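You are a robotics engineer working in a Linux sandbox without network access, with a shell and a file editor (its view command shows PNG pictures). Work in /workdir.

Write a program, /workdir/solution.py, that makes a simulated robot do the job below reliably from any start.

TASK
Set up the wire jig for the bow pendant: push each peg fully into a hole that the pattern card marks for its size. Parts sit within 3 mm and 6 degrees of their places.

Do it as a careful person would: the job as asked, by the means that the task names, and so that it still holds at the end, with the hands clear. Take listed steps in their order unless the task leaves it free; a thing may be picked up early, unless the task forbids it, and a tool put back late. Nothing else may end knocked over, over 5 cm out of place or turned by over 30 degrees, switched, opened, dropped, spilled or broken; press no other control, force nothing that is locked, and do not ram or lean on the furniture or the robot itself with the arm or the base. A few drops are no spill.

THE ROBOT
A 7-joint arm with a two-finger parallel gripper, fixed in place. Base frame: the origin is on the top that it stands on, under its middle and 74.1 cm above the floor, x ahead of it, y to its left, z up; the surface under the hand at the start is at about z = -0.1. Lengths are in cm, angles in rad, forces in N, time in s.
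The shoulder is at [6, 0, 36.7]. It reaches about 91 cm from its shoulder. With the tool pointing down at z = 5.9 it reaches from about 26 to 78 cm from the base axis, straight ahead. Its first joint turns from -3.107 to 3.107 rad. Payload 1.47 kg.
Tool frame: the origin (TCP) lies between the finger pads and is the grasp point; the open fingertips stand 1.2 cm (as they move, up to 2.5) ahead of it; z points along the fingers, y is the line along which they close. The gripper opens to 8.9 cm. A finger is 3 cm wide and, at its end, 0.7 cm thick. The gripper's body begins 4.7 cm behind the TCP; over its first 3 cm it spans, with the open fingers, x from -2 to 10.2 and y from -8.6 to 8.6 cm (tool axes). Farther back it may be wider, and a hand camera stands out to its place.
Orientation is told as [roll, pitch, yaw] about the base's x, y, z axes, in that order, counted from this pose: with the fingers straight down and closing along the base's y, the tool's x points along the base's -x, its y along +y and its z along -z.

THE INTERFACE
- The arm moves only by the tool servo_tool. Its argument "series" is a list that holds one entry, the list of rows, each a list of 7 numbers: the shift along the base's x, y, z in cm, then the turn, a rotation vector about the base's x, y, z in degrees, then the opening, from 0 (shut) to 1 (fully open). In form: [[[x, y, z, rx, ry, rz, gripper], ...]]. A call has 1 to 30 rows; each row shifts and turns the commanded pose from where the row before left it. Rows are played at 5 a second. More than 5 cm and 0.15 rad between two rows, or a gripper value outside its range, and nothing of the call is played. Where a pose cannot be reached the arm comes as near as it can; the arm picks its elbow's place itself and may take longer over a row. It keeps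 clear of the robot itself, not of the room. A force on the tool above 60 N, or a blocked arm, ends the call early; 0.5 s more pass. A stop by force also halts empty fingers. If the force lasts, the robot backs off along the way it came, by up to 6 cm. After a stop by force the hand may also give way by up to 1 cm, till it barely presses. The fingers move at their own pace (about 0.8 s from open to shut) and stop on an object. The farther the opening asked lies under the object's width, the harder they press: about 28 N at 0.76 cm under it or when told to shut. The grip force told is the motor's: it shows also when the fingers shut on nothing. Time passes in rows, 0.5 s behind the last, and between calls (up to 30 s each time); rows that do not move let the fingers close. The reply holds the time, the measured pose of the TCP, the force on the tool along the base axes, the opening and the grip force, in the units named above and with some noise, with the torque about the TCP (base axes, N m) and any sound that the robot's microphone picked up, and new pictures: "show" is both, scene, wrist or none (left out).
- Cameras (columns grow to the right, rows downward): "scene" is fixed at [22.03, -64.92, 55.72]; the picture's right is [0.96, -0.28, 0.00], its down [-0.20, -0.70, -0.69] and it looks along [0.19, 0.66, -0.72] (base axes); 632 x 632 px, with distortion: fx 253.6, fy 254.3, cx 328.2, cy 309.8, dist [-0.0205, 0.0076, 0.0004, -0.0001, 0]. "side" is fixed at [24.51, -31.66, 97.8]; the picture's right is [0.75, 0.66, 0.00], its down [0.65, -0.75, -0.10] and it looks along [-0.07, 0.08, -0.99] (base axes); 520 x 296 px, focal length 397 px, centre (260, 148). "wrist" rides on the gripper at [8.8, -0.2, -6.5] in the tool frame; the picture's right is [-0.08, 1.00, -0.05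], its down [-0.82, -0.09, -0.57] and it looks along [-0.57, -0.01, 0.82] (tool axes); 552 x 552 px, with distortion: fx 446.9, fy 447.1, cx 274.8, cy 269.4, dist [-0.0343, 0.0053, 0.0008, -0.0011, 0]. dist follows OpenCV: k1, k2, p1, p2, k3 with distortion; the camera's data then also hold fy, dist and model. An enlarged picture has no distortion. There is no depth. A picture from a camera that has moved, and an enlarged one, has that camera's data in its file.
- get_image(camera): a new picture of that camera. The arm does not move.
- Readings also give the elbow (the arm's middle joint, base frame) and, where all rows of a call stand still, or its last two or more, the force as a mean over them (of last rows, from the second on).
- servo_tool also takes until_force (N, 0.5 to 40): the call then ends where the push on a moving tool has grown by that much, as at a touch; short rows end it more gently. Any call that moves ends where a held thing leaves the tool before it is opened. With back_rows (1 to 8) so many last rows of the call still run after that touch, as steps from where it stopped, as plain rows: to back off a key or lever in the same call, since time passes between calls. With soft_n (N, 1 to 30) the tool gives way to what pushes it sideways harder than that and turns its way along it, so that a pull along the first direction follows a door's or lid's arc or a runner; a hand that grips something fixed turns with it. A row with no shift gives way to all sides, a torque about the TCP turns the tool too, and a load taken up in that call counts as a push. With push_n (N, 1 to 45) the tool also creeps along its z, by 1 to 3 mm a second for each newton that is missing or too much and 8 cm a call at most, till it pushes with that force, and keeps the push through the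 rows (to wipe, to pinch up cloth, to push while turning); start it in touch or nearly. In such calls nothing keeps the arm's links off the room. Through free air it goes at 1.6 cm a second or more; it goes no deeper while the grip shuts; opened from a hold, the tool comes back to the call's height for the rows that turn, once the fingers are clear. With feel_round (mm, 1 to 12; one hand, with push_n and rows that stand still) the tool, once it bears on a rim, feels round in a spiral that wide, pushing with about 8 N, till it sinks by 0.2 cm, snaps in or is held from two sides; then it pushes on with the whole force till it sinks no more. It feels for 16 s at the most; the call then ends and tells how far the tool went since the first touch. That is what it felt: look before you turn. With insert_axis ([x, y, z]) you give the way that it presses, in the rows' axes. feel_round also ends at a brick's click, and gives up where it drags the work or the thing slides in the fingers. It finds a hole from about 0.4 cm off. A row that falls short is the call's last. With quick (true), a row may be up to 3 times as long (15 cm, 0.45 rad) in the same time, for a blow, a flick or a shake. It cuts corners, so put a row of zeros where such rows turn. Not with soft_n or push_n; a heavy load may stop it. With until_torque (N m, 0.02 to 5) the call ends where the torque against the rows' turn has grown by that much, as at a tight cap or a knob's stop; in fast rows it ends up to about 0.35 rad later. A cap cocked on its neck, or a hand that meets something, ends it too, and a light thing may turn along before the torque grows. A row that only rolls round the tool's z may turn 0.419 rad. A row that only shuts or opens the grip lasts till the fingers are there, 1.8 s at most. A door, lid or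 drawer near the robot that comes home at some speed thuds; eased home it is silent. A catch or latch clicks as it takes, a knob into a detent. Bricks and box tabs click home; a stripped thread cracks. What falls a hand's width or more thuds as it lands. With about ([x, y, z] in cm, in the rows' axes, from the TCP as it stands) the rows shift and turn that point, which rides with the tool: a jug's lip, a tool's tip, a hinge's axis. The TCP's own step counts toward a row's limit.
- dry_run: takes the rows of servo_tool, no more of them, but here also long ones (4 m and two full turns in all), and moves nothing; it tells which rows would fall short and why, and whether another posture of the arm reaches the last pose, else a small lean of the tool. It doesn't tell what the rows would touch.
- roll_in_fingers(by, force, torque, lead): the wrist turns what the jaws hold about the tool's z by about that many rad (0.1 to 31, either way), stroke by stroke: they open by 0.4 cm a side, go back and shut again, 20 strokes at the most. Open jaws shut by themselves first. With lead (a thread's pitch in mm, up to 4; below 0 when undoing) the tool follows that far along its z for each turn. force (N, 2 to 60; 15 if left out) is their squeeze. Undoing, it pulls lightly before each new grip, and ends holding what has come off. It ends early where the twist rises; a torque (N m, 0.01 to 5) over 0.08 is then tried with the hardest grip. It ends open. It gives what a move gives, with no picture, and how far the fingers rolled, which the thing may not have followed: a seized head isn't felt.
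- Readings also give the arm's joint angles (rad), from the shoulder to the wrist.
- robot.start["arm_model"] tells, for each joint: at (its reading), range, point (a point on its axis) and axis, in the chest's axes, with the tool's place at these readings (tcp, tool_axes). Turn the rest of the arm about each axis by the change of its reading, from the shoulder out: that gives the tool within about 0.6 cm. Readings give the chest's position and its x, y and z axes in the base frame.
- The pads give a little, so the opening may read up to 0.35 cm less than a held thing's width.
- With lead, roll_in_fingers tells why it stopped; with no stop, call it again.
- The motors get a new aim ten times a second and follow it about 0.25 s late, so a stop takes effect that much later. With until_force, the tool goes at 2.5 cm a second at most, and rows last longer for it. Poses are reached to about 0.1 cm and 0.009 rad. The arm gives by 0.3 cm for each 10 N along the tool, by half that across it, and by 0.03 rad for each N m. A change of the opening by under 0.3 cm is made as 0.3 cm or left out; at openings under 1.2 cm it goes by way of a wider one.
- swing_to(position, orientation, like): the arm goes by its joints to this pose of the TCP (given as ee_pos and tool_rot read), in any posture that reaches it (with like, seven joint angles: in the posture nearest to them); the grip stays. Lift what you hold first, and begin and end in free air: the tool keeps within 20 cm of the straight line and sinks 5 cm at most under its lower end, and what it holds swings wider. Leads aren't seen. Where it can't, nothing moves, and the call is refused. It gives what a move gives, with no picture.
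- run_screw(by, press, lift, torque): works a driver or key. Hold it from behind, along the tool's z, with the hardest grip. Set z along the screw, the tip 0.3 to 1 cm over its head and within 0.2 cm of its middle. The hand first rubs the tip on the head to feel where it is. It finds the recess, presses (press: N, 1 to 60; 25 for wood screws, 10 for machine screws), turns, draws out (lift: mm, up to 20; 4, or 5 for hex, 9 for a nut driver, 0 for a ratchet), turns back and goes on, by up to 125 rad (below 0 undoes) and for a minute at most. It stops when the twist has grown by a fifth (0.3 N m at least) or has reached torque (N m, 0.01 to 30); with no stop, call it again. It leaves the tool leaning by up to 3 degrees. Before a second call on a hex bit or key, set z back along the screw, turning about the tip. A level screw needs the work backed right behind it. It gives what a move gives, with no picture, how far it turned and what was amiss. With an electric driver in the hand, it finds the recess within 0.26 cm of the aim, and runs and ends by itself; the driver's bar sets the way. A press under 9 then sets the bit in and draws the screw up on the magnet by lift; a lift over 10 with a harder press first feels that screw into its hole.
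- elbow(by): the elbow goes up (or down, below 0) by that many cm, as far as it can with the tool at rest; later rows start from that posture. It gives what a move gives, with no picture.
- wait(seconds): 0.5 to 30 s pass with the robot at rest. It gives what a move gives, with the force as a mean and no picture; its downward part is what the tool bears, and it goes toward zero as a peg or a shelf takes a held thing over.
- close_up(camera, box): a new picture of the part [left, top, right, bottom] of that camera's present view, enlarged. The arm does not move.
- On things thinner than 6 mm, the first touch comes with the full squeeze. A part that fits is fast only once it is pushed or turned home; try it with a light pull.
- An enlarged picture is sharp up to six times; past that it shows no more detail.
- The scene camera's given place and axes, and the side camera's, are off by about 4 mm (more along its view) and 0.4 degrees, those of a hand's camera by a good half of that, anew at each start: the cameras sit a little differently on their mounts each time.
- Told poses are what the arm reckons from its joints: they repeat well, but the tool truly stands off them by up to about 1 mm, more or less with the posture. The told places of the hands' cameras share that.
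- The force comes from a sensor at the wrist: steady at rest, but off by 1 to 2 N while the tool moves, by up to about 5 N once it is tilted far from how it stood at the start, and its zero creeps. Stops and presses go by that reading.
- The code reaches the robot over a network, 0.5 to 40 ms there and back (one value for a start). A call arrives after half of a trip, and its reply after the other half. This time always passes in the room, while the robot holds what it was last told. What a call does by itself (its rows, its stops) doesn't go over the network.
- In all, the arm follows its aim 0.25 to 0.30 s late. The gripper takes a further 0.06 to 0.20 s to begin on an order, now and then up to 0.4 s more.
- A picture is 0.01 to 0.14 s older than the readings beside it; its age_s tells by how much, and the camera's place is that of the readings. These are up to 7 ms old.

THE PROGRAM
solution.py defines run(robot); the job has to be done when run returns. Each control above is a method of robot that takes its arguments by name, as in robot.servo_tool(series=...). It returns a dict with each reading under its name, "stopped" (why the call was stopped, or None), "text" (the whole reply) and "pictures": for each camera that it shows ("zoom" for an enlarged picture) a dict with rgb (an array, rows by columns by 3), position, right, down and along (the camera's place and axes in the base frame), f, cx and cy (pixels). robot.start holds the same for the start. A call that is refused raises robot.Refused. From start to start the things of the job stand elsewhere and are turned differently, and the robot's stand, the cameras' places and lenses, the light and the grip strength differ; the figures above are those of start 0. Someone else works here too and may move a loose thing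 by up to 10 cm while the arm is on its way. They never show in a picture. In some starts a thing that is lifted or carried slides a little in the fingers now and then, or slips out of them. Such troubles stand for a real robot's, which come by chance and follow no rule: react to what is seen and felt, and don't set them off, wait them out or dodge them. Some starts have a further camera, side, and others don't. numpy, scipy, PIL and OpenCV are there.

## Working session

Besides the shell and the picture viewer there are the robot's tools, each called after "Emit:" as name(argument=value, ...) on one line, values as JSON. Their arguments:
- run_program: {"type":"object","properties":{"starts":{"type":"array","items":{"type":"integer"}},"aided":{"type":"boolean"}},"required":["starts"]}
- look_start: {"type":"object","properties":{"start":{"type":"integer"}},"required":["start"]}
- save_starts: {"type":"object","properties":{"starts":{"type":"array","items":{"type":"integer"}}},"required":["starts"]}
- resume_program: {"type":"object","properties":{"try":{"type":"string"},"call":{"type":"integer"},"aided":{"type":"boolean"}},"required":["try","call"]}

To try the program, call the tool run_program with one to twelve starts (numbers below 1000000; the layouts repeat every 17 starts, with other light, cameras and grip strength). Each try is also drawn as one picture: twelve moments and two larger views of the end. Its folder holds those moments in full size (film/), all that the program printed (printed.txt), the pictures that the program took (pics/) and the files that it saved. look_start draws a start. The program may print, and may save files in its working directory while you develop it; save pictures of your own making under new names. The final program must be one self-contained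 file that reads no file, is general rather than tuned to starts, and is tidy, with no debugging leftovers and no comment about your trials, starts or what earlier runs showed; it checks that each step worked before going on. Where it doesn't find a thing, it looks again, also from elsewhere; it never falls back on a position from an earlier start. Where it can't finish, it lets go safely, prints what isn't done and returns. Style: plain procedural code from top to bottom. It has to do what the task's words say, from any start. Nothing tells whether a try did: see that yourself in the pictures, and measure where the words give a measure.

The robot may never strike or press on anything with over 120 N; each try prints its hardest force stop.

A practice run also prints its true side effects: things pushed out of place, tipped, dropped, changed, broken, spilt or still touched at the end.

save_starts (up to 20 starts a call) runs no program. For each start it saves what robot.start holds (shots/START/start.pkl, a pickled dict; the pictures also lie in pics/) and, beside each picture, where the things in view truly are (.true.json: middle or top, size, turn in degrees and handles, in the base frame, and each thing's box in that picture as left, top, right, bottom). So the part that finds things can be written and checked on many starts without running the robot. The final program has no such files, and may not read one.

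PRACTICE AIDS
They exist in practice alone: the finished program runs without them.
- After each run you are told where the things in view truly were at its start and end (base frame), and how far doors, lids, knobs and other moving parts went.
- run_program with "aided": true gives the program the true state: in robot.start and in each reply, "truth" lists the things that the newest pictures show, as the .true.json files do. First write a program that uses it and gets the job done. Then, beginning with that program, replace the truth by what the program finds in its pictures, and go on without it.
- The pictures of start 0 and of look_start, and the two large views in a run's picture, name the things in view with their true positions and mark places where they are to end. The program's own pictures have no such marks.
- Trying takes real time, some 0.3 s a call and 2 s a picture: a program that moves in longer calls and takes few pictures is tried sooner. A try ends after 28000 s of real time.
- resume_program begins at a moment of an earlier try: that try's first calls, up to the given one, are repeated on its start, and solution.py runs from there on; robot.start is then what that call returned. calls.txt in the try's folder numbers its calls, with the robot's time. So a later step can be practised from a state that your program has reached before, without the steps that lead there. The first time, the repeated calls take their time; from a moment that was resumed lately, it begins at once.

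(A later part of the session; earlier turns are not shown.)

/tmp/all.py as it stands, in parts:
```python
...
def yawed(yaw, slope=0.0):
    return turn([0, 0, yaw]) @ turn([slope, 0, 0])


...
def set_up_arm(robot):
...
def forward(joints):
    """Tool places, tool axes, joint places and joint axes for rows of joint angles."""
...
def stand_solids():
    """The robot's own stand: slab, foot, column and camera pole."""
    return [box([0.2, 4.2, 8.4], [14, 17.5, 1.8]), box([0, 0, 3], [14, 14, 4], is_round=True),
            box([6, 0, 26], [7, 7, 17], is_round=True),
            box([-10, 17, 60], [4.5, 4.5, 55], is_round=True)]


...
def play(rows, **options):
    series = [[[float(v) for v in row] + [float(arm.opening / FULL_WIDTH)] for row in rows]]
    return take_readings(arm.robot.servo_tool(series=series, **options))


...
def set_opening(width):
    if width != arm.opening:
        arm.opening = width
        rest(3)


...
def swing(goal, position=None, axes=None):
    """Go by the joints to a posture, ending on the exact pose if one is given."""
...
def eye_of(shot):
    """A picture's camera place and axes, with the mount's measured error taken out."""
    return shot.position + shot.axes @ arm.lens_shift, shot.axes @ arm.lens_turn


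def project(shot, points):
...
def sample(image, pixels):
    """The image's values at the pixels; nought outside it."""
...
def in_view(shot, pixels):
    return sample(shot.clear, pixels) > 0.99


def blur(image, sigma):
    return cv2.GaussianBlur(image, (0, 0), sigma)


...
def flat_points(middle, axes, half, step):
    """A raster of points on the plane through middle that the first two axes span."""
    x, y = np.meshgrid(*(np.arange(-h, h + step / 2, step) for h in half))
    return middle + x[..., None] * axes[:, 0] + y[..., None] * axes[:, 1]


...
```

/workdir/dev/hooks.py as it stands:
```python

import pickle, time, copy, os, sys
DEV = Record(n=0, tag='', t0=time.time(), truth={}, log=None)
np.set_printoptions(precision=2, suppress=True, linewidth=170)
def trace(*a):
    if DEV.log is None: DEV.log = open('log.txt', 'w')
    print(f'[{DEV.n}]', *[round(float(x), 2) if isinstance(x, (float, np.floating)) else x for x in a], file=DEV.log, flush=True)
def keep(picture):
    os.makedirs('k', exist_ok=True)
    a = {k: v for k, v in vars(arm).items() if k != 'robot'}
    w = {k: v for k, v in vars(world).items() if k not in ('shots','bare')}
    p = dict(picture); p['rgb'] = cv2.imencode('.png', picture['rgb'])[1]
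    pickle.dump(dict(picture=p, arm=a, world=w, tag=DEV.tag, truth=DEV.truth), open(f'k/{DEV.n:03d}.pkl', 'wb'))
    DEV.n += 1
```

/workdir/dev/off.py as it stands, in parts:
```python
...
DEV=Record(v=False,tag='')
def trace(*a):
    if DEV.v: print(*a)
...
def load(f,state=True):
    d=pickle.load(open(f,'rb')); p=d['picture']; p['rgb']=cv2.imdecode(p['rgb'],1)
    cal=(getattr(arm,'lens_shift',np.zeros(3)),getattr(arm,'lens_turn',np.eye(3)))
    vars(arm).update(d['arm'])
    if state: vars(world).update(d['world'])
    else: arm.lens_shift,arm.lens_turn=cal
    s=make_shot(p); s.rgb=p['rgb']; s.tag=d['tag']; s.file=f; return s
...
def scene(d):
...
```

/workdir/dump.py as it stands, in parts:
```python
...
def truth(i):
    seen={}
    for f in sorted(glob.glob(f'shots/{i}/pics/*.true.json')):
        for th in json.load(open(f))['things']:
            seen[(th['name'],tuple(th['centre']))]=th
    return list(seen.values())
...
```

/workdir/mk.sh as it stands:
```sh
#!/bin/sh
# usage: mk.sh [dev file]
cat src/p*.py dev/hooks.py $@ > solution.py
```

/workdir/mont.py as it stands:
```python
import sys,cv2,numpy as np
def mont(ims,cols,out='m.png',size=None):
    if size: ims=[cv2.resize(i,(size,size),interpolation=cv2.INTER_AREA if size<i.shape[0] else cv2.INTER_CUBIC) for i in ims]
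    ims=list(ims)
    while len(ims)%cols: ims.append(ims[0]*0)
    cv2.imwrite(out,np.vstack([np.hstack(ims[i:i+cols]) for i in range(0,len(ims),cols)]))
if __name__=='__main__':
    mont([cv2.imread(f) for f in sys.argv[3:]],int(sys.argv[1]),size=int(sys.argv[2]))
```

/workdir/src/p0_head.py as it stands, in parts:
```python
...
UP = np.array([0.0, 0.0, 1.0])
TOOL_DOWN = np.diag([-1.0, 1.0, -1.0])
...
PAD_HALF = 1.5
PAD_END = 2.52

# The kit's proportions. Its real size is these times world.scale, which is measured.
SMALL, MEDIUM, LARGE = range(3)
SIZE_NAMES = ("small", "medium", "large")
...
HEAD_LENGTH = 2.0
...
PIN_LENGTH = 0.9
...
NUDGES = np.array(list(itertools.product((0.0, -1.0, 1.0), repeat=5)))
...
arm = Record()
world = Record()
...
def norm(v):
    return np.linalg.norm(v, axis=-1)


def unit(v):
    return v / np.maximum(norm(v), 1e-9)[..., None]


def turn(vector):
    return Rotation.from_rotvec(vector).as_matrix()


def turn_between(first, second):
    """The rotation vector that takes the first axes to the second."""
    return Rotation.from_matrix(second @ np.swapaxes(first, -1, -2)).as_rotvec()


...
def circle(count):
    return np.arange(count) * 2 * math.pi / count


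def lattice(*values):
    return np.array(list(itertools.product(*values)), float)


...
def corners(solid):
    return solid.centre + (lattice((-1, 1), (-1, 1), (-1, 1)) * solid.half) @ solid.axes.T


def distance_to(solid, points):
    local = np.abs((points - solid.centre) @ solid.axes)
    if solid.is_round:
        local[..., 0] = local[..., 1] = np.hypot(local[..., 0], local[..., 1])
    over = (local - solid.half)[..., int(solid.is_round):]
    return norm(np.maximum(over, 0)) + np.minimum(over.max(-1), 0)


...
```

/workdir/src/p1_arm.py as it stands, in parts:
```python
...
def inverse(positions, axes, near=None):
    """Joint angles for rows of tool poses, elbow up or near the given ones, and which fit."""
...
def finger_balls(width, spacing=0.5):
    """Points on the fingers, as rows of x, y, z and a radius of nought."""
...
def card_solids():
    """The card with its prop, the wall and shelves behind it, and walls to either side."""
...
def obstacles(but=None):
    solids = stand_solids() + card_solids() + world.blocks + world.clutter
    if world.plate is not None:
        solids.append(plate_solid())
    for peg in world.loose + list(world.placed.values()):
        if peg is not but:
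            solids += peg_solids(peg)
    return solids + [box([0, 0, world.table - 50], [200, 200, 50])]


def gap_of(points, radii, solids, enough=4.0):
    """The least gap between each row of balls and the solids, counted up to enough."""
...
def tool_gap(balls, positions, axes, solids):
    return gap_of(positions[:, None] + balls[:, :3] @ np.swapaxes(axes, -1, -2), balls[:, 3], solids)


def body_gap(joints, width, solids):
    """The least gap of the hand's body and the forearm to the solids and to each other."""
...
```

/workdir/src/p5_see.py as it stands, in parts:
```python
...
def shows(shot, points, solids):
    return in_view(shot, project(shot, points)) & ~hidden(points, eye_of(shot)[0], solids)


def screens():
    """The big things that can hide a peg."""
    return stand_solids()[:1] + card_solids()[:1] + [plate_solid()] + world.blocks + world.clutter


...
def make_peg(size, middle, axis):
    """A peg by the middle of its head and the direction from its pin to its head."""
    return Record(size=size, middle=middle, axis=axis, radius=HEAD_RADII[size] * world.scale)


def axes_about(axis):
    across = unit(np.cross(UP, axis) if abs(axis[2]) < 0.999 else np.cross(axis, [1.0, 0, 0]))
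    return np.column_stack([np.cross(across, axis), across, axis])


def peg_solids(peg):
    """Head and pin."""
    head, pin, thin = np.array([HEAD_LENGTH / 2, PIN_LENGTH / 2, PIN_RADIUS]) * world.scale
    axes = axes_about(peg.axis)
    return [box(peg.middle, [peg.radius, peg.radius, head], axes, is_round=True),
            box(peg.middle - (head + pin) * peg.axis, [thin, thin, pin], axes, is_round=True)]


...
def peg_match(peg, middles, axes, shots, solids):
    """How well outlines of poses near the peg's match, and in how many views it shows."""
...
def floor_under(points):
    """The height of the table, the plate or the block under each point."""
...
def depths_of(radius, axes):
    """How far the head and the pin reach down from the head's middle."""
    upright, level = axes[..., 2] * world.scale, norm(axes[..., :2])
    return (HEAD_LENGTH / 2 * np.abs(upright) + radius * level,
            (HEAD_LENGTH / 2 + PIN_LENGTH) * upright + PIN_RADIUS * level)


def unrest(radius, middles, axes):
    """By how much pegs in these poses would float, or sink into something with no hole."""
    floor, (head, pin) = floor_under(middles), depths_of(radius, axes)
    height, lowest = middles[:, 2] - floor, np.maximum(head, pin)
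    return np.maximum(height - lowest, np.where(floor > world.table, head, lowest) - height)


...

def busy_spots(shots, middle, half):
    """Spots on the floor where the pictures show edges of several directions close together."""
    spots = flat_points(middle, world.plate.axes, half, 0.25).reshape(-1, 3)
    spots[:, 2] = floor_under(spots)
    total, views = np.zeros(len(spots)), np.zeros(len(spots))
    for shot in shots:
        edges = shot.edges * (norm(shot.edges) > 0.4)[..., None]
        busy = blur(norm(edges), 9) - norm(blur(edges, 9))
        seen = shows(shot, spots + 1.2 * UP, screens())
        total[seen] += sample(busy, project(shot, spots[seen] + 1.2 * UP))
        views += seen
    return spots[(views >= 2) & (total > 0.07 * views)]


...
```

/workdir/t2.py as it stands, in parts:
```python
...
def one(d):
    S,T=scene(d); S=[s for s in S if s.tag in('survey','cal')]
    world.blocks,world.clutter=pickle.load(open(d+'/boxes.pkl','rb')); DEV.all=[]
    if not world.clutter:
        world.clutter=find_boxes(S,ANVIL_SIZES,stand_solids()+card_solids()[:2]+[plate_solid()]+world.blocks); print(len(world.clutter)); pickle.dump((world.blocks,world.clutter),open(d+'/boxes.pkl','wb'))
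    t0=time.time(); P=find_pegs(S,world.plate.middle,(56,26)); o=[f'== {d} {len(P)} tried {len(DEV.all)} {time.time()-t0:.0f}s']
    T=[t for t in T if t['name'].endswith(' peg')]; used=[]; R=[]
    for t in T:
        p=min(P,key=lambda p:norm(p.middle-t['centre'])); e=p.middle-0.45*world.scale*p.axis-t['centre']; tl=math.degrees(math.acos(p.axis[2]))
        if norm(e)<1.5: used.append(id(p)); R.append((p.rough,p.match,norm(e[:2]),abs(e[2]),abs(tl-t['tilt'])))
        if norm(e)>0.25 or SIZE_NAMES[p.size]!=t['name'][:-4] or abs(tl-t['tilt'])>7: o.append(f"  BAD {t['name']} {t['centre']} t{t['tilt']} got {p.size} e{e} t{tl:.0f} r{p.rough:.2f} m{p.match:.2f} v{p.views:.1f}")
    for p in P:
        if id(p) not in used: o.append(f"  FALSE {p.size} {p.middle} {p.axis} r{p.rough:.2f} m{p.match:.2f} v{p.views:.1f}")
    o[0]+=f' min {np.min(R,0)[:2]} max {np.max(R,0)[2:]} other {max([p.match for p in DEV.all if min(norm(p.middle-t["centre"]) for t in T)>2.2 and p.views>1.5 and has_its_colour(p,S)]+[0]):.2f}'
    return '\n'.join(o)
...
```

```bash
cd /workdir && python3 - <<'E'
s=open('src/p5_see.py').read()
a=s.index('def unrest'); b=s.index('def busy_spots')
s=s[:a]+'''def oddness(radius, middles, axes):
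    """What speaks against poses: floating, sinking where there is no hole, leaning, pin up."""
    floor, (head, pin) = floor_under(middles), depths_of(radius, axes)
    height, lowest = middles[:, 2] - floor, np.maximum(head, pin)
    off_floor = np.maximum(height - lowest, np.where(floor > world.table, head, lowest) - height)
    lean = np.minimum(np.abs(axes[:, 2]), norm(axes[:, :2]))
    return (0.4 * np.maximum(off_floor - 0.05, 0) + 0.1 * np.minimum(lean, 0.25)
            + 0.08 * (axes[:, 2] < -0.9) * (floor > world.table))


def fit_peg(peg, shots, step=0.16):
    """The resting peg set onto its outlines, with its match and the number of its views."""
    shots = [shot for shot in shots if in_view(shot, project(shot, peg.middle))]
    solids = screens()
    for _ in range(12):
        middles = peg.middle + step * NUDGES[:, :3]
        axes = unit(peg.axis + step * NUDGES[:, 3:] @ axes_about(peg.axis)[:, :2].T)
        matches, views = peg_match(peg, middles, axes, shots, solids)
        matches -= oddness(peg.radius, middles, axes)
        best = np.argmax(matches)
        peg = make_peg(peg.size, middles[best], axes[best])
        step *= 0.9 if matches[best] > matches[0] + 0.02 else 0.5
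        if step < 0.02:
            break
    peg.match, peg.views = matches[best], views
    if abs(peg.axis[2]) > 0.99 or abs(peg.axis[2]) < 0.12:
        peg.axis = unit(peg.axis * ([0, 0, 1] if abs(peg.axis[2]) > 0.5 else [1, 1, 0]))
    return peg


'''+s[b:]
s+='''

def in_room(held, position, axes):
    return make_peg(held.size, position + axes @ held.middle, axes @ held.axis)


def in_hand(peg, position, axes):
    return make_peg(peg.size, (peg.middle - position) @ axes, peg.axis @ axes)


def tip_of(peg):
    return peg.middle - (HEAD_LENGTH / 2 + PIN_LENGTH) * world.scale * peg.axis


def see_held(shot):
    """Correct how the peg is thought to sit between the pads, in which it may have slid."""
    peg = before = in_room(arm.held, shot.tool, shot.tool_axes)
    closing = shot.tool_axes[:, 1]
    across = unit(np.cross(closing, peg.middle - eye_of(shot)[0]))
    for reach in (1.0, 0.25, 0.08):
        moves = reach * lattice(np.linspace(-1, 1, 21), (-0.1, 0, 0.1), np.linspace(-0.7, 0.7, 15))
        middles = peg.middle + moves[:, :2] @ [across, closing]
        axes = turn(moves[:, 2:] * closing) @ peg.axis
        matches = peg_match(peg, middles, axes, [shot], [])[0]
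        change = norm(middles - before.middle) + 2 * norm(axes - before.axis)
        best = np.argmax(matches - 0.15 * np.tanh(1.5 * change))
        peg = make_peg(peg.size, middles[best], axes[best])
    trace("  held", matches[best], "moved", (peg.middle - before.middle) @ shot.tool_axes, math.degrees(np.cross(before.axis, peg.axis) @ closing))  # DEV
    if matches[best] > 0.3:
        arm.held = in_hand(peg, shot.tool, shot.tool_axes)
'''
open('src/p5_see.py','w').write(s)
E
cat > src/p6_plan.py <<'E'


# ---------------------------------------------------------------- planning grips

def pads_beyond(middles, ways):
    """How far the pads reach from points in given directions, all in the tool frame."""
    ends = np.array([[-PAD_HALF, 0, PAD_END], [PAD_HALF, 0, PAD_END]])
    return ((ends - middles[..., None, :]) * ways[..., None, :]).sum(-1).max(-1)


def pin_free(middles, axes):
    """How far the pin of a held peg stands out below the pads once the peg is upright."""
    free = (HEAD_LENGTH / 2 + PIN_LENGTH) * world.scale - pads_beyond(middles, -axes)
    return np.where(axes[..., 2] < -0.6, free, -1.0)


def on_pads(points):
    return (np.abs(points[..., 0]) < PAD_HALF - 0.2) & (points[..., 2] < PAD_END - 0.2)


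def reachable(positions, axes, width, solids):
    """Joint angles over the poses, and a cost that is endless where the hand can't come down."""
    low, fits = inverse(positions, axes)
    high, fits_high = inverse(positions + HOVER * UP, axes, low)
    gap = np.minimum(body_gap(low, width, solids), body_gap(high, width, solids))
    margin = np.minimum(low - arm.limits[:, 0], arm.limits[:, 1] - low).min(1)
    cost = (0.4 * np.maximum(2 - gap, 0) + 2 * np.maximum(0.2 - margin, 0)
            + 0.05 * norm(high - arm.joints))
    return high, np.where(fits & fits_high & (gap > 0.4), cost, np.inf)


def crowding(positions, axes, width, solids):
    """A cost for fingers that come close to the solids, endless where they'd touch."""
    balls = finger_balls(width, 0.4)
    gap = tool_gap(balls[balls[:, 2] > -0.6], positions, axes, solids)
    return np.where(gap > 0.08, 6 * np.maximum(0.65 - gap, 0) ** 2, np.inf)


def grip_turns(peg):
    """Tool axes that close the pads on the head's sides or, if it lies, on the peg's ends."""
    if abs(peg.axis[2]) > 0.99:
        rows = lattice(circle(24), np.radians(range(-49, 50, 7)), [0])
    else:
        yaws = math.atan2(peg.axis[1], peg.axis[0]) + circle(4)
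        rows = lattice(yaws[::2], np.radians(range(-64, 65, 4)), (0, -0.15, 0.15, -0.3, 0.3))
        if abs(peg.axis[2]) < 0.12:
            rows = np.vstack([rows, lattice(yaws[1::2], np.radians(range(-56, 57, 8)), [0])])
    return (turn(rows[:, 2:] * peg.axis) @ turn(rows[:, :1] * UP)
            @ turn(rows[:, 1:2] * [0, 1, 0]) @ TOOL_DOWN)


def hold_cost(peg, middles, axes):
    """A cost for ways to hold a peg: least if it's firm and the pin can go straight in."""
    shares = np.linspace(-0.47, 0.47, 20)[:, None, None] * HEAD_LENGTH * world.scale
    contact = on_pads(middles + shares * axes).mean(0)
    by_ends = np.abs(axes[:, 1]) > 0.9
    free = pin_free(middles, axes)
    drop = pads_beyond(middles, unit(UP - axes[:, 2:] * axes)) - peg.radius
    can_lie = (drop < 0.6) & (np.abs(axes[:, 2]) < 0.88)
    next_step = np.select([free > 0.5, free > 0.2, can_lie],
                          [1.5 * np.maximum(1.3 - free, 0), 4, 5 + 3 * np.maximum(drop + 0.1, 0)],
                          np.inf)
    return (np.where(contact > 0.12, 5 * np.maximum(0.65 - contact, 0) ** 2, np.inf) + next_step
            + 0.3 * np.abs(middles[:, 0]) + by_ends * (2 - 3 * drop))


def plan_grip(peg):
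    """The best way to take hold of a peg, or None."""
    solids, turns = obstacles(but=peg), grip_turns(peg)
    turn_costs = reachable(peg.middle - 2.6 * turns[:, :, 2] + UP, turns, 3.0, solids)[1]
    turn_costs += norm(turns[:, :2, 2]) + 4 * np.abs(turns[:, 2, 1])
    for middle, axes in world.failed_grips:
        if norm(middle - peg.middle) < 1.5:
            turn_costs += 2.5 * (norm(turn_between(turns, axes)) < 0.4)
    seats = lattice(np.linspace(-2.2, 2.2, 23), [0], np.arange(1.3, 3.5, 0.1))
    which = np.repeat(np.flatnonzero(np.isfinite(turn_costs)), len(seats))
    axes, middles = turns[which], np.resize(seats, (len(which), 3))
    held_axes = peg.axis @ axes
    positions = peg.middle - (axes @ middles[..., None])[..., 0]
    widths = np.where(np.abs(held_axes[:, 1]) > 0.9,
                      (HEAD_LENGTH + PIN_LENGTH) * world.scale, 2 * peg.radius)
    lowest = (peg.middle[2] - pads_beyond(middles, -axes[:, 2])
              - np.abs(axes[:, 2, 1]) * (widths / 2 + 1.1))
    costs = turn_costs[which] + hold_cost(peg, middles, held_axes)
    costs[lowest < floor_under(peg.middle[None])[0] + 0.1] = np.inf
    around = [solid for solid in solids if corners(solid)[:, 2].max() > peg.middle[2] - 0.45
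              or distance_to(solid, np.r_[peg.middle[:2], solid.centre[2]]) > 0]
    order, best = np.argsort(costs)[:np.isfinite(costs).sum()], None
    for batch in np.array_split(order, 1 + len(order) // 300):
        if not len(batch) or (best and best.cost < costs[batch[0]] + 0.1):
            break
        for width, slack in itertools.product(set(widths[batch]), (1.0, 0.7, 0.45)):
            rows = batch[widths[batch] == width]
            totals = (costs[rows] + 1.5 * (1 - slack)
                      + crowding(positions[rows], axes[rows], width + slack, around))
            better = totals < (best.cost if best else np.inf)
            if better.any():
                rows, totals = rows[better], totals[better]
                joints, reach = reachable(positions[rows], axes[rows], width + slack, solids)
                index = np.argmin(np.where(np.isfinite(reach), totals, np.inf))
                if np.isfinite(reach[index]):
                    best = Record(position=positions[rows[index]], axes=axes[rows[index]],
                                  joints=joints[index], width=width, opening=width + slack,
                                  cost=totals[index])
    return best


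def poses_for(held, is_upright, middles, count=24):
    """Tool poses, turned all round, that have the held peg upright or level at these places."""
    axis = TOOL_DOWN @ held.axis
    wanted = UP if is_upright else unit(axis * [1, 1, 0])
    tilt = turn(unit(np.cross(axis, wanted)) * math.acos(np.clip(axis @ wanted, -1, 1)))
    axes = np.tile(turn(circle(count)[:, None] * UP) @ tilt @ TOOL_DOWN, (len(middles), 1, 1))
    return np.repeat(middles, count, axis=0) - axes @ held.middle, axes


def seated(hole):
    middle = world.plate.holes[hole] + HEAD_LENGTH * world.scale / 2 * UP
    return make_peg(world.pattern[hole], middle, UP)


def open_holes(size):
    return [hole for hole, marked in world.pattern.items()
            if marked == size and hole not in world.placed]


def plan_insertion(holes):
    """The hole that the held peg gets to best, with the tool's pose over it, or None."""
    positions, axes = poses_for(arm.held, True, [seated(hole).middle for hole in holes])
    joints, costs = reachable(positions, axes, arm.width + LET_GO, obstacles())
    pegs = world.loose + [seated(hole) for hole in world.placed]
    costs += crowding(positions, axes, arm.width + LET_GO,
                      [solid for peg in pegs for solid in peg_solids(peg)] + card_solids())
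    costs += np.repeat([world.failed_holes.count(hole) for hole in holes], len(costs) // len(holes))
    best = np.argmin(costs)
    if np.isinf(costs[best]):
        return None
    return Record(hole=holes[best * len(holes) // len(costs)], position=positions[best],
                  axes=axes[best], joints=joints[best])


def bare_spots():
    """Spots on the table that have nothing near them and look plain all round."""
    spots = flat_points(world.plate.middle, world.plate.axes, (48, 28), 4.0).reshape(-1, 3)
    spots[:, 2] = world.table
    spots = spots[gap_of(spots[:, None], 0.0, obstacles()[:-1], 6.0) > 5]
    patches = spots[:, None] + flat_points(np.zeros(3), np.eye(3), (4, 4), 0.5).reshape(-1, 3)
    plain, views = np.zeros((2,) + patches.shape[:2])
    for shot in world.shots:
        seen, pixels = shows(shot, patches, screens()), project(shot, patches)
        tint = sample(shot.colour, pixels) - shot.usual
        plain += (seen & (norm(sample(blur(shot.edges, 2.5), pixels)) < 0.3)
                  & (np.abs(tint[..., 0] - tint[..., 2]) < 0.2))
        views += seen
    return spots[(plain > 0.5 * views).mean(1) > 0.97]


def plan_set_down():
    """Where to stand or lay the held peg so that it can be gripped better, or None."""
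    held, spots, solids = arm.held, bare_spots(), obstacles()
    if not len(spots):
        return None
    is_upright = pin_free(held.middle, held.axis) > 0.15
    height = depths_of(held.radius, UP)[1] if is_upright else held.radius
    positions, axes = poses_for(held, is_upright, spots + height * UP, 12)
    joints, costs = reachable(positions, axes, arm.width + LET_GO, solids)
    middles, ways = positions + axes @ held.middle, axes @ held.axis
    next_axes = (turn(np.arctan2(ways[:, 1:2], ways[:, :1]) * UP)
                 @ turn([0, 0 if is_upright else 1.05, 0]) @ TOOL_DOWN)
    next_costs = reachable(middles - 3 * next_axes[:, :, 2] + UP, next_axes, 3.0, solids)[1]
    costs += np.minimum(next_costs, 4) + 0.02 * (norm(positions - arm.position)
                                                 + norm(middles - world.plate.middle))
    best = np.argmin(costs)
    trace("  set down", len(spots), is_upright, middles[best], ways[best], costs[best], next_costs[best])  # DEV
    if np.isinf(costs[best]):
        return None
    return Record(position=positions[best], axes=axes[best], joints=joints[best])
E
python3 - <<'E'
s=open('/workdir/src/p0_head.py').read()
s=s.replace("PAD_END = 2.52\n","PAD_END = 2.52\nHOVER = 5.0  # height over a grip from which the hand comes straight down\nLET_GO = 0.6  # how far the fingers open to leave a peg\n")
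open('/workdir/src/p0_head.py','w').write(s)
s=open('/workdir/src/p1_arm.py').read()
s=s.replace("world.loose + list(world.placed.values())","world.loose + [seated(hole) for hole in world.placed]")
open('/workdir/src/p1_arm.py','w').write(s)
s=open('/workdir/t2.py').read()
s=s.replace("    T=[t for t in T if t['name'].endswith(' peg')]","    pickle.dump(P,open(d+'/pegs.pkl','wb'))\n    T=[t for t in T if t['name'].endswith(' peg')]")
open('/workdir/t2.py','w').write(s)
E
cp t2.py dev/pegtest.py
cat > t3.py <<'E'
exec(open('dev/off.py').read())
cv2.setNumThreads(1)
from multiprocessing import Pool
PAT={2: 0, 4: 1, 6: 0, 10: 2, 16: 2, 22: 1, 27: 0, 29: 1, 33: 1, 35: 0, 39: 0, 41: 0}
def one(d):
    S,T=scene(d); world.shots=[s for s in S if s.tag in('survey','cal')]
    world.blocks,world.clutter=pickle.load(open(d+'/boxes.pkl','rb')); world.loose=pickle.load(open(d+'/pegs.pkl','rb'))
    world.pattern=PAT; world.failed_grips=[]; world.failed_holes=[]; o=[f'== {d} bare {len(bare_spots())}']; t0=time.time()
    for p in world.loose:
        world.placed={}
        g=plan_grip(p); l=f'  {p.size} {p.middle} {p.axis} r{norm(p.middle[:2]-[6,0]):.0f} '
        if g is None: o.append(l+'NONE'); continue
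        h=arm.held=in_hand(p,g.position,g.axes); arm.width=g.width; f=pin_free(h.middle,h.axis)
        l+=f'cost {g.cost:.1f} tilt {math.degrees(math.acos(-g.axes[2,2])):.0f} seat {h.middle[::2]} ax {h.axis} free {f:.2f} slack {g.opening-g.width:.2f}'
        if f>.45:
            r=''
            for hole in open_holes(p.size):
                world.placed={k:1 for k in PAT if k!=hole}; r+='.' if plan_insertion([hole]) else 'X'
            l+=' '+r
        else:
            s=plan_set_down(); l+=f' down {s and s.position}'
            if s:
                g2=plan_grip(in_room(h,s.position,s.axes)); l+=f' next {g2 and round(g2.cost,1)}'
        if g.cost>1 or 'X' in l: o.append(l)
    o[0]+=f' {time.time()-t0:.0f}s'
    return '\n'.join(o)
D=[d for d in sorted(glob.glob('runs/00[56]*')) if os.path.exists(d+'/truth.pkl')]
if sys.argv[1:]: D=[d for d in D if d.split('start')[1] in sys.argv[1:]]
with Pool(2) as p:
    for r in p.imap(one,D): print(r)
E
export OMP_NUM_THREADS=1 OPENBLAS_NUM_THREADS=1; python3 t2.py | cut -c1-110; python3 t3.py
```

```text
== runs/005_start1 12 tried 26 11s min [0.42 0.62] max [0.14 0.08 0.  ] other 0.36
== runs/006_start0 12 tried 34 11s min [0.33 0.65] max [0.1  0.05 1.  ] other 0.38
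== runs/006_start10 12 tried 43 16s min [0.52 0.66] max [0.14 0.11 0.  ] other 0.48
== runs/006_start11 12 tried 26 9s min [0.4  0.55] max [0.58 0.1  2.22] other 0.41
  BAD large peg [42.8, -29.9, 0.7] t45 got 2 e[0.52 0.26 0.1 ] t47 r0.40 m0.55 v2.0
== runs/006_start12 12 tried 19 8s min [0.28 0.59] max [0.14 0.12 5.92] other 0.34
== runs/006_start2 12 tried 46 15s min [0.34 0.58] max [0.16 0.09 0.51] other 0.45
== runs/006_start3 11 tried 28 11s min [0.34 0.59] max [0.16 0.08 0.  ] other 0.35
  BAD medium peg [23.4, -60.7, 0.7] t0 got 2 e[-3.4  20.42  0.04] t0 r0.52 m0.74 v4.7
== runs/006_start4 12 tried 41 16s min [0.45 0.66] max [0.09 0.06 1.  ] other 0.37
== runs/006_start5 12 tried 15 9s min [0.31 0.62] max [0.12 0.12 1.  ] other 0.00
== runs/006_start6 12 tried 21 12s min [0.44 0.63] max [0.08 0.1  1.  ] other 0.23
== runs/006_start7 12 tried 27 10s min [0.43 0.64] max [0.09 0.06 0.  ] other 0.31
== runs/006_start8 12 tried 28 11s min [0.38 0.61] max [0.12 0.07 0.  ] other 0.31
== runs/006_start9 12 tried 22 10s min [0.39 0.6 ] max [0.23 0.1  0.  ] other 0.34
== runs/005_start1 bare 113 20s
  0 [39.76 22.79  1.17] [0. 0. 1.] r41 cost 1.4 tilt 0 seat [0.  2.9] ax [ 0.  0. -1.] free 2.30 slack 1.00 ......
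  0 [37.07 34.54 -0.1 ] [ 0.  1. -0.] r46 cost 5.5 tilt 4 seat [-1.   2.3] ax [-1.    0.    0.07] free -1.00 slack 1.00 down [60.62  4.79  2.12] next 2.9
  1 [40.95 26.42  0.09] [ 1.   -0.04  0.  ] r44 cost 6.0 tilt 0 seat [0.  2.1] ax [1. 0. 0.] free -1.00 slack 1.00 down [55.47  4.57  2.2 ] next 2.3multiprocessing.pool.RemoteTraceback: 
"""
Traceback (most recent call last):
  File "/workdir/t3.py", line 14, in one
    l+=f'cost {g.cost:.1f} tilt {math.degrees(math.acos(-g.axes[2,2])):.0f} seat {h.middle[::2]} ax {h.axis} free {f:.2f} slack {g.opening-g.width:.2f}'
                                              ~~~~~~~~~^^^^^^^^^^^^^^
ValueError: math domain error
"""

The above exception was the direct cause of the following exception:

Traceback (most recent call last):
  File "/workdir/t3.py", line 30, in <module>
    for r in p.imap(one,D): print(r)
             ~~~~~~^^^^^^^
ValueError: math domain error
```

```bash
cd /workdir && sed -i 's/math.acos(-g.axes\[2,2\])/math.acos(min(1,-g.axes[2,2]))/' t3.py && export OMP_NUM_THREADS=1 OPENBLAS_NUM_THREADS=1; python3 t3.py | sed 's/  */ /g'
```

```text
== runs/005_start1 bare 113 21s
 0 [39.76 22.79 1.17] [0. 0. 1.] r41 cost 1.4 tilt 0 seat [0. 2.9] ax [ 0. 0. -1.] free 2.30 slack 1.00 ......
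 0 [37.07 34.54 -0.1 ] [ 0. 1. -0.] r46 cost 5.5 tilt 4 seat [-1. 2.3] ax [-1. 0. 0.07] free -1.00 slack 1.00 down [60.62 4.79 2.12] next 2.9
 1 [40.95 26.42 0.09] [ 1. -0.04 0. ] r44 cost 6.0 tilt 0 seat [0. 2.1] ax [1. 0. 0.] free -1.00 slack 1.00 down [55.47 4.57 2.2 ] next 2.3
== runs/006_start0 bare 92 13s
 0 [ 40.47 -38.09 1.79] [-0. 0. 1.] r51 cost 0.6 tilt 0 seat [1. 2.] ax [ 0. 0. -1.] free 1.33 slack 1.00 ..X.XX
 0 [22.26 12.43 1.75] [-0. 0. 1.] r20 cost 1.5 tilt 21 seat [0. 2.7] ax [-0.36 0. -0.93] free 1.48 slack 1.00 ......
 0 [ 19.62 -38.55 1.77] [-0. 0. 1.] r41 cost 1.2 tilt 14 seat [0. 2.8] ax [ 0.24 0. -0.97] free 1.76 slack 1.00 ..X.X.
 1 [39.82 2.77 0.66] [1. 0.03 0. ] r34 cost 6.0 tilt 9 seat [-0.2 2.3] ax [-1. -0. 0.07] free -1.00 slack 1.00 down [ 21.46 -45.4 2.98] next 2.6
 0 [ 31.71 -41.35 1.77] [0. 0. 1.] r49 cost 0.2 tilt 0 seat [0.6 2. ] ax [ 0. 0. -1.] free 1.33 slack 1.00 ..X.XX
 1 [ 26.29 -41.68 1.77] [0. 0. 1.] r46 cost 0.2 tilt 0 seat [0.6 2. ] ax [ 0. 0. -1.] free 1.33 slack 1.00 ..X.
 2 [32.92 14.38 1.02] [-0.09 1. 0. ] r31 cost 5.1 tilt 0 seat [0. 1.6] ax [1. 0. 0.] free -1.00 slack 1.00 down [ 21.15 -45.58 2.59] next 2.1
 1 [ 38.91 -40.75 1.74] [-0. 0. 1.] r52 cost 0.4 tilt 0 seat [0.4 2. ] ax [ 0. 0. -1.] free 1.33 slack 1.00 ..X.
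 0 [23.5 -0.82 0.53] [ 0.07 -1. 0. ] r18 NONE
 2 [ 14.55 -32.11 1.04] [-0.99 0.16 0. ] r33 cost 3.3 tilt 41 seat [-0.2 2.7] ax [-0.77 0. -0.64] free 0.66 slack 1.00 XX
== runs/006_start10 bare 82 9s
 2 [27.97 -1.12 1.04] [0. 0. 1.] r22 cost 1.1 tilt 28 seat [0.6 2.4] ax [-0.47 0. -0.88] free 1.27 slack 1.00 ..
== runs/006_start11 bare 89 9s
 0 [30.33 13.07 1.47] [0. 0. 1.] r28 cost 0.6 tilt 7 seat [-0.4 2.2] ax [-0.12 0. -0.99] free 1.29 slack 1.00 ..X.X.
 1 [22.32 12.51 1.43] [-0. 0. 1.] r21 cost 1.1 tilt 28 seat [0.4 2.5] ax [-0.47 0. -0.88] free 1.31 slack 1.00 ....
 0 [26.42 0.32 1.43] [0. 0. 1.] r20 cost 1.3 tilt 28 seat [-0. 2.7] ax [-0.47 0. -0.88] free 1.29 slack 1.00 ......
 1 [36.46 12.89 1.43] [0. 0. 1.] r33 cost 0.3 tilt 0 seat [-0.4 2. ] ax [ 0. 0. -1.] free 1.32 slack 1.00 ..X.
 0 [ 19.23 -30.29 1.4 ] [0. 0. 1.] r33 cost 0.1 tilt 0 seat [0. 2.] ax [ 0. 0. -1.] free 1.32 slack 1.00 ..X.XX
 1 [ 41.19 -40.71 1.46] [0. 0. 1.] r54 cost 0.1 tilt 0 seat [0. 2.] ax [ 0. 0. -1.] free 1.32 slack 1.00 ..X.
 0 [ 31.27 -41.87 1.4 ] [0. 0. 1.] r49 cost 0.0 tilt 0 seat [0. 2.] ax [ 0. 0. -1.] free 1.32 slack 1.00 ..X.XX
 1 [ 18.15 -38.36 1.43] [0. 0. 1.] r40 cost 0.0 tilt 0 seat [0. 2.] ax [ 0. 0. -1.] free 1.32 slack 1.00 ..X.
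 0 [38.34 5.18 1.43] [0. 0. 1.] r33 cost 0.5 tilt 0 seat [1.2 2. ] ax [ 0. 0. -1.] free 1.32 slack 1.00 ..X.XX
 0 [ 28.61 -27.51 0.2 ] [0.07 1. 0. ] r36 cost 5.7 tilt 0 seat [-0.2 2.2] ax [ 1. -0. 0.] free -1.00 slack 1.00 down [ 24.32 -46.17 2.37] next 3.1
 2 [ 43.06 -29.83 1.1 ] [-0.59 -0.43 0.68] r48 cost 1.7 tilt 52 seat [-1. 2.5] ax [ 0.08 0. -1. ] free 1.78 slack 1.00 ..
== runs/006_start12 bare 89 11s
 0 [28.73 -1.04 0.23] [-0.04 1. 0. ] r23 cost 6.4 tilt 24 seat [0.4 2.5] ax [-0.91 -0. 0.41] free -1.00 slack 1.00 down [ 2.86 -52.49 2.64] next 2.8
 0 [ 38.39 -10.65 0.16] [ 1. -0.07 0. ] r34 cost 5.3 tilt 8 seat [0.4 2.2] ax [-0.99 -0. 0.14] free -1.00 slack 1.00 down [ 3.5 -52.86 2.43] next 2.8
 2 [ 10.67 -44.34 0.77] [-0.91 0.39 -0.12] r45 cost 2.5 tilt 44 seat [0. 2.5] ax [-0.8 -0. -0.6] free 0.72 slack 1.00 XX
== runs/006_start2 bare 85 13s
 0 [25.32 6.52 1.83] [0. 0. 1.] r20 cost 1.1 tilt 21 seat [0.2 2.5] ax [-0.36 0. -0.93] free 1.41 slack 1.00 ......
 0 [ 39.85 -37.67 1.76] [-0. 0. 1.] r51 cost 0.3 tilt 0 seat [0.8 2.1] ax [ 0. 0. -1.] free 1.47 slack 1.00 ..X...
 0 [ 40.33 -45.24 1.76] [-0. 0. 1.] r57 cost 0.3 tilt 0 seat [0.6 2. ] ax [ 0. 0. -1.] free 1.37 slack 1.00 ..X...
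 0 [36.72 -3.57 1.76] [0. 0. 1.] r31 cost 0.3 tilt 0 seat [0.8 2. ] ax [ 0. 0. -1.] free 1.37 slack 1.00 ..X...
 0 [ 14.79 -38.6 0.53] [-1. -0.04 -0. ] r40 cost 3.4 tilt 56 seat [-0.6 2.9] ax [-0.56 -0. -0.83] free 1.03 slack 1.00 ......
 1 [29.43 -8.45 0.73] [ 0.08 -1. 0. ] r25 cost 5.6 tilt 16 seat [0.8 2. ] ax [ 0.96 -0. -0.28] free -1.00 slack 1.00 down [ 12.31 -45.68 2.84] next 2.7
 1 [ 23.63 -35.24 0.7 ] [ 0.04 1. -0. ] r39 cost 6.3 tilt 0 seat [0.2 2.1] ax [-1. 0. 0.] free -1.00 slack 1.00 down [ 20.38 -53.73 2.8 ] next 2.5
 0 [27.35 8.69 0.55] [-0.19 0.98 -0. ] r23 cost 6.8 tilt 9 seat [0.8 2.3] ax [-1. 0. -0.] free -1.00 slack 1.00 down [ 20.98 -53.73 2.8 ] next 2.9
 2 [21.74 -7.06 1.38] [ 0.07 -0.88 -0.48] r17 cost 6.7 tilt 28 seat [-0.6 2.3] ax [ 1. -0. 0.01] free -1.00 slack 1.00 down [ 11.62 -46.08 3.3 ] next 2.2
== runs/006_start3 bare 70 11s
 1 [ 40.94 -31.76 1.15] [0. 0. 1.] r47 cost 0.0 tilt 0 seat [0. 2.] ax [ 0. 0. -1.] free 1.35 slack 1.00 ..X.
 0 [ 40.25 -37.22 1.14] [-0. 0. 1.] r51 cost 0.0 tilt 0 seat [0. 2.] ax [ 0. 0. -1.] free 1.35 slack 1.00 ..X.X.
 0 [ 38.86 -40.65 1.14] [0. 0. 1.] r52 cost 0.0 tilt 0 seat [0. 2.] ax [ 0. 0. -1.] free 1.35 slack 1.00 ..X.X.
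 0 [ 22.26 -30.4 1.15] [0. 0. 1.] r34 cost 0.1 tilt 0 seat [0. 2.] ax [ 0. 0. -1.] free 1.35 slack 1.00 ..X.X.
 0 [35.23 12.05 1.14] [0. 0. 1.] r32 cost 0.2 tilt 0 seat [0.4 2. ] ax [ 0. 0. -1.] free 1.35 slack 1.00 ..X.X.
 0 [26.47 12.39 -0.07] [-0.2 0.98 0. ] r24 cost 6.4 tilt 9 seat [0.8 2.3] ax [-1. 0. -0.] free -1.00 slack 1.00 down [ 15.11 -46.71 2.2 ] next 3.1
 1 [34.05 -2.05 0.1 ] [-0. -1. 0.] r28 cost 5.4 tilt 0 seat [0.6 1.9] ax [ 1. -0. 0.] free -1.00 slack 1.00 down [ 13.9 -46.01 2. ] next 2.6
 1 [26.03 -1.52 0.1 ] [-0.07 -1. 0. ] r20 cost 7.3 tilt 28 seat [0.8 2.2] ax [ 0.88 -0. -0.47] free -1.00 slack 1.00 down [ 14.7 -46.48 2.42] next 2.6
== runs/006_start4 bare 81 10s
 2 [ 28.33 -42.88 0.91] [0.04 1. 0. ] r48 cost 5.3 tilt 0 seat [-0.2 1.7] ax [-1. -0. 0.] free -1.00 slack 1.00 down [ 9.4 -46.41 2.61] next 2.4
== runs/006_start5 bare 113 11s
 1 [75.41 20.2 0.17] [1. 0.04 0. ] r72 cost 5.4 tilt 4 seat [-0. 2.3] ax [ 1. -0. 0.07] free -1.00 slack 1.00 down [51.62 18.36 2.43] next 3.0
 1 [36.65 34.53 0.35] [ 0. 0. -1.] r46 cost 7.1 tilt 35 seat [0.4 2.8] ax [-0.57 0. 0.82] free -1.00 slack 1.00 down None
 2 [34.69 38.76 0.45] [ 1. 0.08 -0. ] r48 cost 3.1 tilt 40 seat [0.2 2.7] ax [-0.77 0. -0.64] free 0.88 slack 1.00 XX
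 0 [63.73 15.95 0.02] [-0.04 -1. -0. ] r60 cost 3.2 tilt 56 seat [-0.8 2.7] ax [-0.56 0. -0.83] free 0.63 slack 1.00 ......
== runs/006_start6 bare 130 9s
 0 [72.55 10.51 0.1 ] [-0.02 -1. 0. ] r67 cost 3.4 tilt 56 seat [-0.8 2.8] ax [-0.56 0. -0.83] free 0.76 slack 1.00 X.....
 2 [34.31 33.63 0.62] [0.07 1. 0. ] r44 cost 5.1 tilt 0 seat [0. 2.1] ax [ 1. -0. 0.] free -1.00 slack 1.00 down [52.73 5.85 2.72] next 2.3
== runs/006_start7 bare 109 8s
== runs/006_start8 bare 126 13s
 1 [18.3 10.65 1.07] [0. 0. 1.] r16 cost 1.0 tilt 28 seat [1. 2.2] ax [-0.47 0. -0.88] free 1.27 slack 1.00 ....
 0 [33.07 22.37 -0.09] [-0.31 0.95 0. ] r35 cost 6.8 tilt 0 seat [-0.2 2.3] ax [1. 0. 0.] free -1.00 slack 1.00 down [10.54 47.46 2.17] next 3.4
 1 [37.68 58.06 0.03] [1. 0.09 0. ] r66 cost 5.2 tilt 0 seat [-0.2 2.2] ax [-1. -0. 0.] free -1.00 slack 1.00 down [ 3.5 41.75 2.26] next 2.9
 0 [15.49 16.81 -0.13] [-1. -0.07 -0. ] r19 cost 7.0 tilt 28 seat [0.4 2.6] ax [-0.88 0. 0.47] free -1.00 slack 1.00 down [ 6.84 42.21 2.36] next 3.2
== runs/006_start9 bare 96 7s
 1 [20.3 8.57 1.51] [0. 0. 1.] r17 cost 3.0 tilt 28 seat [1.6 2.9] ax [-0.47 0. -0.88] free 2.14 slack 1.00 ....
```

```bash
cd /workdir && cat > t.py <<'E'
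exec(open('dev/off.py').read())
S,T=scene('runs/006_start0')
print(arm.limits.T); print(forward(np.array([[0,0.1,0,2.9,0,0.14,0.]]))[2][0])
for r in (12,15,18,21,24,27,30):
  for q5 in (0,1.0,1.6,2.2,3.0):
    p=np.array([[6+r,0,2.5],[6+r,0,10.]]); A=np.array([yawed(1.)@TOOL_DOWN]*2)
    j,f=inverse(p[:1],A[:1],np.array([0,0.3,0,2.6,q5,0.2,1-q5])); j2,f2=inverse(p[1:],A[:1],j)
    print(r,q5,j[0],f,j2[0],f2,body_gap(j,3,stand_solids()))
E
python3 t.py
```

```text
[[-2.89 -1.86 -2.89  0.11 -2.89 -1.5  -2.89]
 [ 2.89  1.9   2.89  3.    2.89  2.95  2.89]]
[[ 6.   -0.02 36.7 ]
 [ 6.   -0.02 36.7 ]
 [ 8.92 -0.02 65.85]
 [14.15 -0.02 65.33]
 [26.65 -0.02 32.52]
 [26.65 -0.02 32.52]
 [34.27 -0.02 22.83]]
12 0 [ 0.01 -1.86  0.    3.    0.    1.85  2.15] [False] [ 0.   -1.86  0.    3.    0.    1.8   2.14] [False] [-5.22]
12 1.0 [ 0.3   0.37 -0.1   2.89  2.85  0.13 -0.51] [ True] [ 0.16 -0.04 -0.14  2.94  2.89 -0.24 -0.96] [False] [-3.42]
12 1.6 [ 0.25  0.37 -0.08  2.89  2.89  0.12 -0.58] [ True] [ 0.14 -0.03 -0.12  2.94  2.89 -0.24 -0.96] [False] [-3.42]
12 2.2 [ 0.25  0.37 -0.08  2.89  2.89  0.12 -0.58] [ True] [ 0.14 -0.03 -0.12  2.94  2.89 -0.24 -0.96] [False] [-3.42]
12 3.0 [ 0.25  0.37 -0.08  2.89  2.89  0.12 -0.58] [False] [ 0.14 -0.03 -0.12  2.93  2.89 -0.24 -0.96] [False] [-3.43]
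15 0 [ 0.03  0.2  -0.04  3.   -0.02 -0.34  2.16] [False] [-0.01 -1.86 -0.01  3.   -0.01  1.66  2.14] [False] [0.83]
15 1.0 [ 0.29  0.39 -0.07  2.81  2.72  0.07 -0.36] [ True] [-0.13  0.04  0.15  2.83  2.89 -0.27 -0.96] [False] [-1.33]
15 1.6 [ 0.19  0.39 -0.04  2.8   2.85  0.05 -0.56] [ True] [-0.15  0.04  0.17  2.83  2.89 -0.27 -0.95] [False] [-1.33]
15 2.2 [ 0.16  0.39 -0.03  2.79  2.89  0.05 -0.62] [ True] [-0.15  0.04  0.17  2.83  2.89 -0.27 -0.96] [False] [-1.33]
15 3.0 [ 0.16  0.39 -0.03  2.79  2.89  0.05 -0.62] [ True] [-0.15  0.04  0.17  2.83  2.89 -0.27 -0.96] [False] [-1.33]
18 0 [ 0.01  0.33 -0.02  3.   -0.02 -0.34  2.16] [False] [-0.01 -1.86 -0.02  3.   -0.02  1.54  2.14] [False] [1.27]
18 1.0 [ 0.29  0.41 -0.03  2.75  2.51  0.02 -0.11] [ True] [-0.49  0.12  0.58  2.75  2.89 -0.3  -0.7 ] [False] [1.67]
18 1.6 [ 0.2   0.41  0.    2.73  2.64 -0.   -0.3 ] [ True] [-0.33  0.11  0.39  2.74  2.89 -0.29 -0.8 ] [False] [1.67]
18 2.2 [ 0.09  0.42  0.01  2.7   2.89 -0.02 -0.65] [ True] [-0.25  0.11  0.3   2.74  2.89 -0.29 -0.84] [False] [1.67]
18 3.0 [ 0.09  0.42  0.01  2.7   2.89 -0.02 -0.65] [ True] [-0.25  0.11  0.3   2.74  2.89 -0.29 -0.84] [False] [1.67]
21 0 [-0.    0.35  0.01  3.    0.01 -0.27  2.14] [False] [-0.   -0.31  0.01  3.    0.01  0.28  2.14] [False] [1.34]
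21 1.0 [ 0.28  0.42  0.01  2.72  2.19 -0.01  0.25] [ True] [-0.06 -0.31  0.11  3.    0.12  0.28  2.07] [False] [4.]
21 1.6 [ 0.17  0.43  0.08  2.68  2.38 -0.05  0.  ] [ True] [-0.4   0.19  0.5   2.65  2.86 -0.33 -0.65] [ True] [4.]
21 2.2 [ 0.04  0.46  0.05  2.6   2.89 -0.09 -0.67] [ True] [-0.25  0.18  0.31  2.64  2.89 -0.33 -0.78] [False] [4.]
21 3.0 [ 0.04  0.46  0.05  2.6   2.89 -0.09 -0.67] [ True] [-0.25  0.18  0.31  2.64  2.89 -0.33 -0.78] [False] [4.]
24 0 [-0.02  0.36  0.04  2.97  0.07 -0.19  2.09] [ True] [-0.02 -0.14  0.03  3.    0.02  0.22  2.13] [False] [1.99]
24 1.0 [ 0.29  0.41  0.02  2.73  1.78 -0.01  0.68] [ True] [ 0.1  -0.14 -0.12  3.   -0.07  0.22  2.19] [False] [4.]
24 1.6 [ 0.18  0.42  0.13  2.71  1.83 -0.05  0.6 ] [ True] [ 0.04 -0.14 -0.05  3.   -0.03  0.22  2.16] [False] [4.]
24 2.2 [-0.01  0.5   0.08  2.49  2.89 -0.15 -0.69] [ True] [-0.23  0.25  0.29  2.54  2.89 -0.37 -0.76] [False] [4.]
24 3.0 [-0.01  0.5   0.08  2.49  2.89 -0.15 -0.69] [ True] [-0.23  0.25  0.29  2.54  2.89 -0.37 -0.76] [False] [4.]
27 0 [-0.01  0.37  0.04  2.88  0.14 -0.11  2.04] [ True] [-0.01 -0.04  0.01  2.95  0.    0.23  2.14] [ True] [3.63]
27 1.0 [ 0.28  0.41 -0.    2.73  1.35  0.    1.07] [ True] [ 0.24 -0.05 -0.25  2.95 -0.05  0.23  2.18] [ True] [4.]
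27 1.6 [ 0.2   0.41  0.07  2.74  1.29 -0.03  1.12] [ True] [ 0.21 -0.05 -0.22  2.95 -0.04  0.23  2.17] [ True] [4.]
27 2.2 [-0.05  0.55  0.14  2.4   2.79 -0.22 -0.59] [ True] [-0.23  0.32  0.29  2.43  2.89 -0.42 -0.74] [False] [4.]
27 3.0 [-0.04  0.55  0.1   2.39  2.89 -0.22 -0.71] [ True] [-0.22  0.32  0.28  2.43  2.89 -0.41 -0.76] [False] [4.]
30 0 [ 0.03  0.4   0.02  2.78  0.22 -0.04  1.97] [ True] [ 0.11  0.03 -0.1   2.85  0.01  0.26  2.13] [ True] [4.]
30 1.0 [ 0.28  0.42 -0.06  2.7   0.99  0.03  1.38] [ True] [ 0.28  0.03 -0.27  2.85  0.03  0.26  2.12] [ True] [4.]
30 1.6 [ 0.23  0.42 -0.03  2.72  0.91  0.01  1.44] [ True] [ 0.26  0.03 -0.25  2.85  0.03  0.26  2.12] [ True] [4.]
30 2.2 [-0.12  0.6   0.23  2.3   2.67 -0.29 -0.48] [ True] [-0.23  0.39  0.3   2.32  2.89 -0.46 -0.73] [ True] [4.]
30 3.0 [-0.06  0.6   0.12  2.28  2.89 -0.28 -0.72] [ True] [-0.2   0.38  0.27  2.32  2.89 -0.46 -0.76] [False] [4.]
```

```bash
cd /workdir && cat > dev/e4.py <<'E'
def run(robot):
    set_up_arm(robot); trace(robot.start['arm_model']['range'])
    arm.limits[3,1]+=0.13; arm.limits[4]+=[-.1,.1]
    A=yawed(math.pi/2)@TOOL_DOWN; set_opening(2.0)
    for x,seed in ((28,None),(26,None),(24.5,None),(26,[0,.3,0,2.6,2.6,-.2,-1]),(24,[0,.3,0,2.6,2.6,-.2,-1])):
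        p=np.array([x,-4,7.]); sd=None if seed is None else np.array(seed)
        j,f=inverse(p[None],A[None],sd); j2,f2=inverse(p[None]+[7,0,3],A[None],j)
        trace('plan',x,j[0],f,swing(j2[0]),swing(j[0],p,A),arm.position,arm.joints)
        for d in (-1.5,1.5,2.5,-2.5):
            t=arm.position+d*UP; r=play([[0,0,d/4,0,0,0]]*4); trace('  ',d,r['stopped'],arm.position-t,turn_between(arm.axes,A),arm.joints)
        swing(j2[0])
E
./mk.sh dev/e4.py
```

```text
(no output)
```

Emit:
run_program(starts=[0], aided=true)

```text
start 0: the program ran to its end; ended at 52 s after 39 calls; force stops 0; side effects: none; picture: runs/008_start0/film.png
truly, at the start (base frame, cm): wire jig plate middle [29.6, -13.7, 0.7], turned -91.0 degrees; small peg middle [20.9, 8.9, 2.2], turned -37.0 degrees; medium peg middle [26.4, 13.1, 1.3], turned -143.0 degrees; small peg middle [22.2, 12.5, 1.3], turned 127.0 degrees; large peg middle [32.9, 14.0, 1.0], turned 4.0 degrees; small peg middle [23.4, -0.4, 0.5], turned 3.0 degrees; medium peg middle [39.4, 2.8, 0.7], turned 91.0 degrees; medium peg middle [26.3, -41.6, 1.3], turned -121.0 degrees; small peg middle [31.7, -41.3, 1.3], turned -38.0 degrees; large peg middle [15.0, -32.2, 1.0], turned -102.0 degrees; small peg middle [19.6, -38.5, 1.3], turned -76.0 degrees; medium peg middle [38.9, -40.7, 1.3], turned 35.0 degrees; small peg middle [40.5, -38.0, 1.3], turned -110.0 degrees; pattern card middle [52.8, -15.7, 13.2], turned -86.0 degrees; right peg block middle [29.6, -35.1, 0.8], turned -88.0 degrees; left peg block middle [27.8, 6.9, 0.8], turned -88.0 degrees
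truly, at the end (base frame, cm): wire jig plate middle [29.6, -13.7, 0.7], turned -91.0 degrees; small peg middle [20.9, 8.9, 2.2], turned -37.0 degrees; medium peg middle [26.4, 13.1, 1.3], turned -143.0 degrees; small peg middle [22.2, 12.5, 1.3], turned 127.0 degrees; large peg middle [32.9, 14.0, 1.0], turned 4.0 degrees; small peg middle [23.4, -0.4, 0.5], turned 3.0 degrees; medium peg middle [39.4, 2.8, 0.7], turned 91.0 degrees; medium peg middle [26.3, -41.6, 1.3], turned -121.0 degrees; small peg middle [31.7, -41.3, 1.3], turned -38.0 degrees; large peg middle [15.0, -32.2, 1.0], turned -102.0 degrees; small peg middle [19.6, -38.5, 1.3], turned -76.0 degrees; medium peg middle [38.9, -40.7, 1.3], turned 35.0 degrees; small peg middle [40.5, -38.0, 1.3], turned -110.0 degrees; left peg block middle [27.8, 6.9, 0.8], turned -88.0 degrees; pattern card middle [52.8, -15.7, 13.2], turned -86.0 degrees; steel bench block middle [31.5, 25.4, 1.3], turned -74.0 degrees
```

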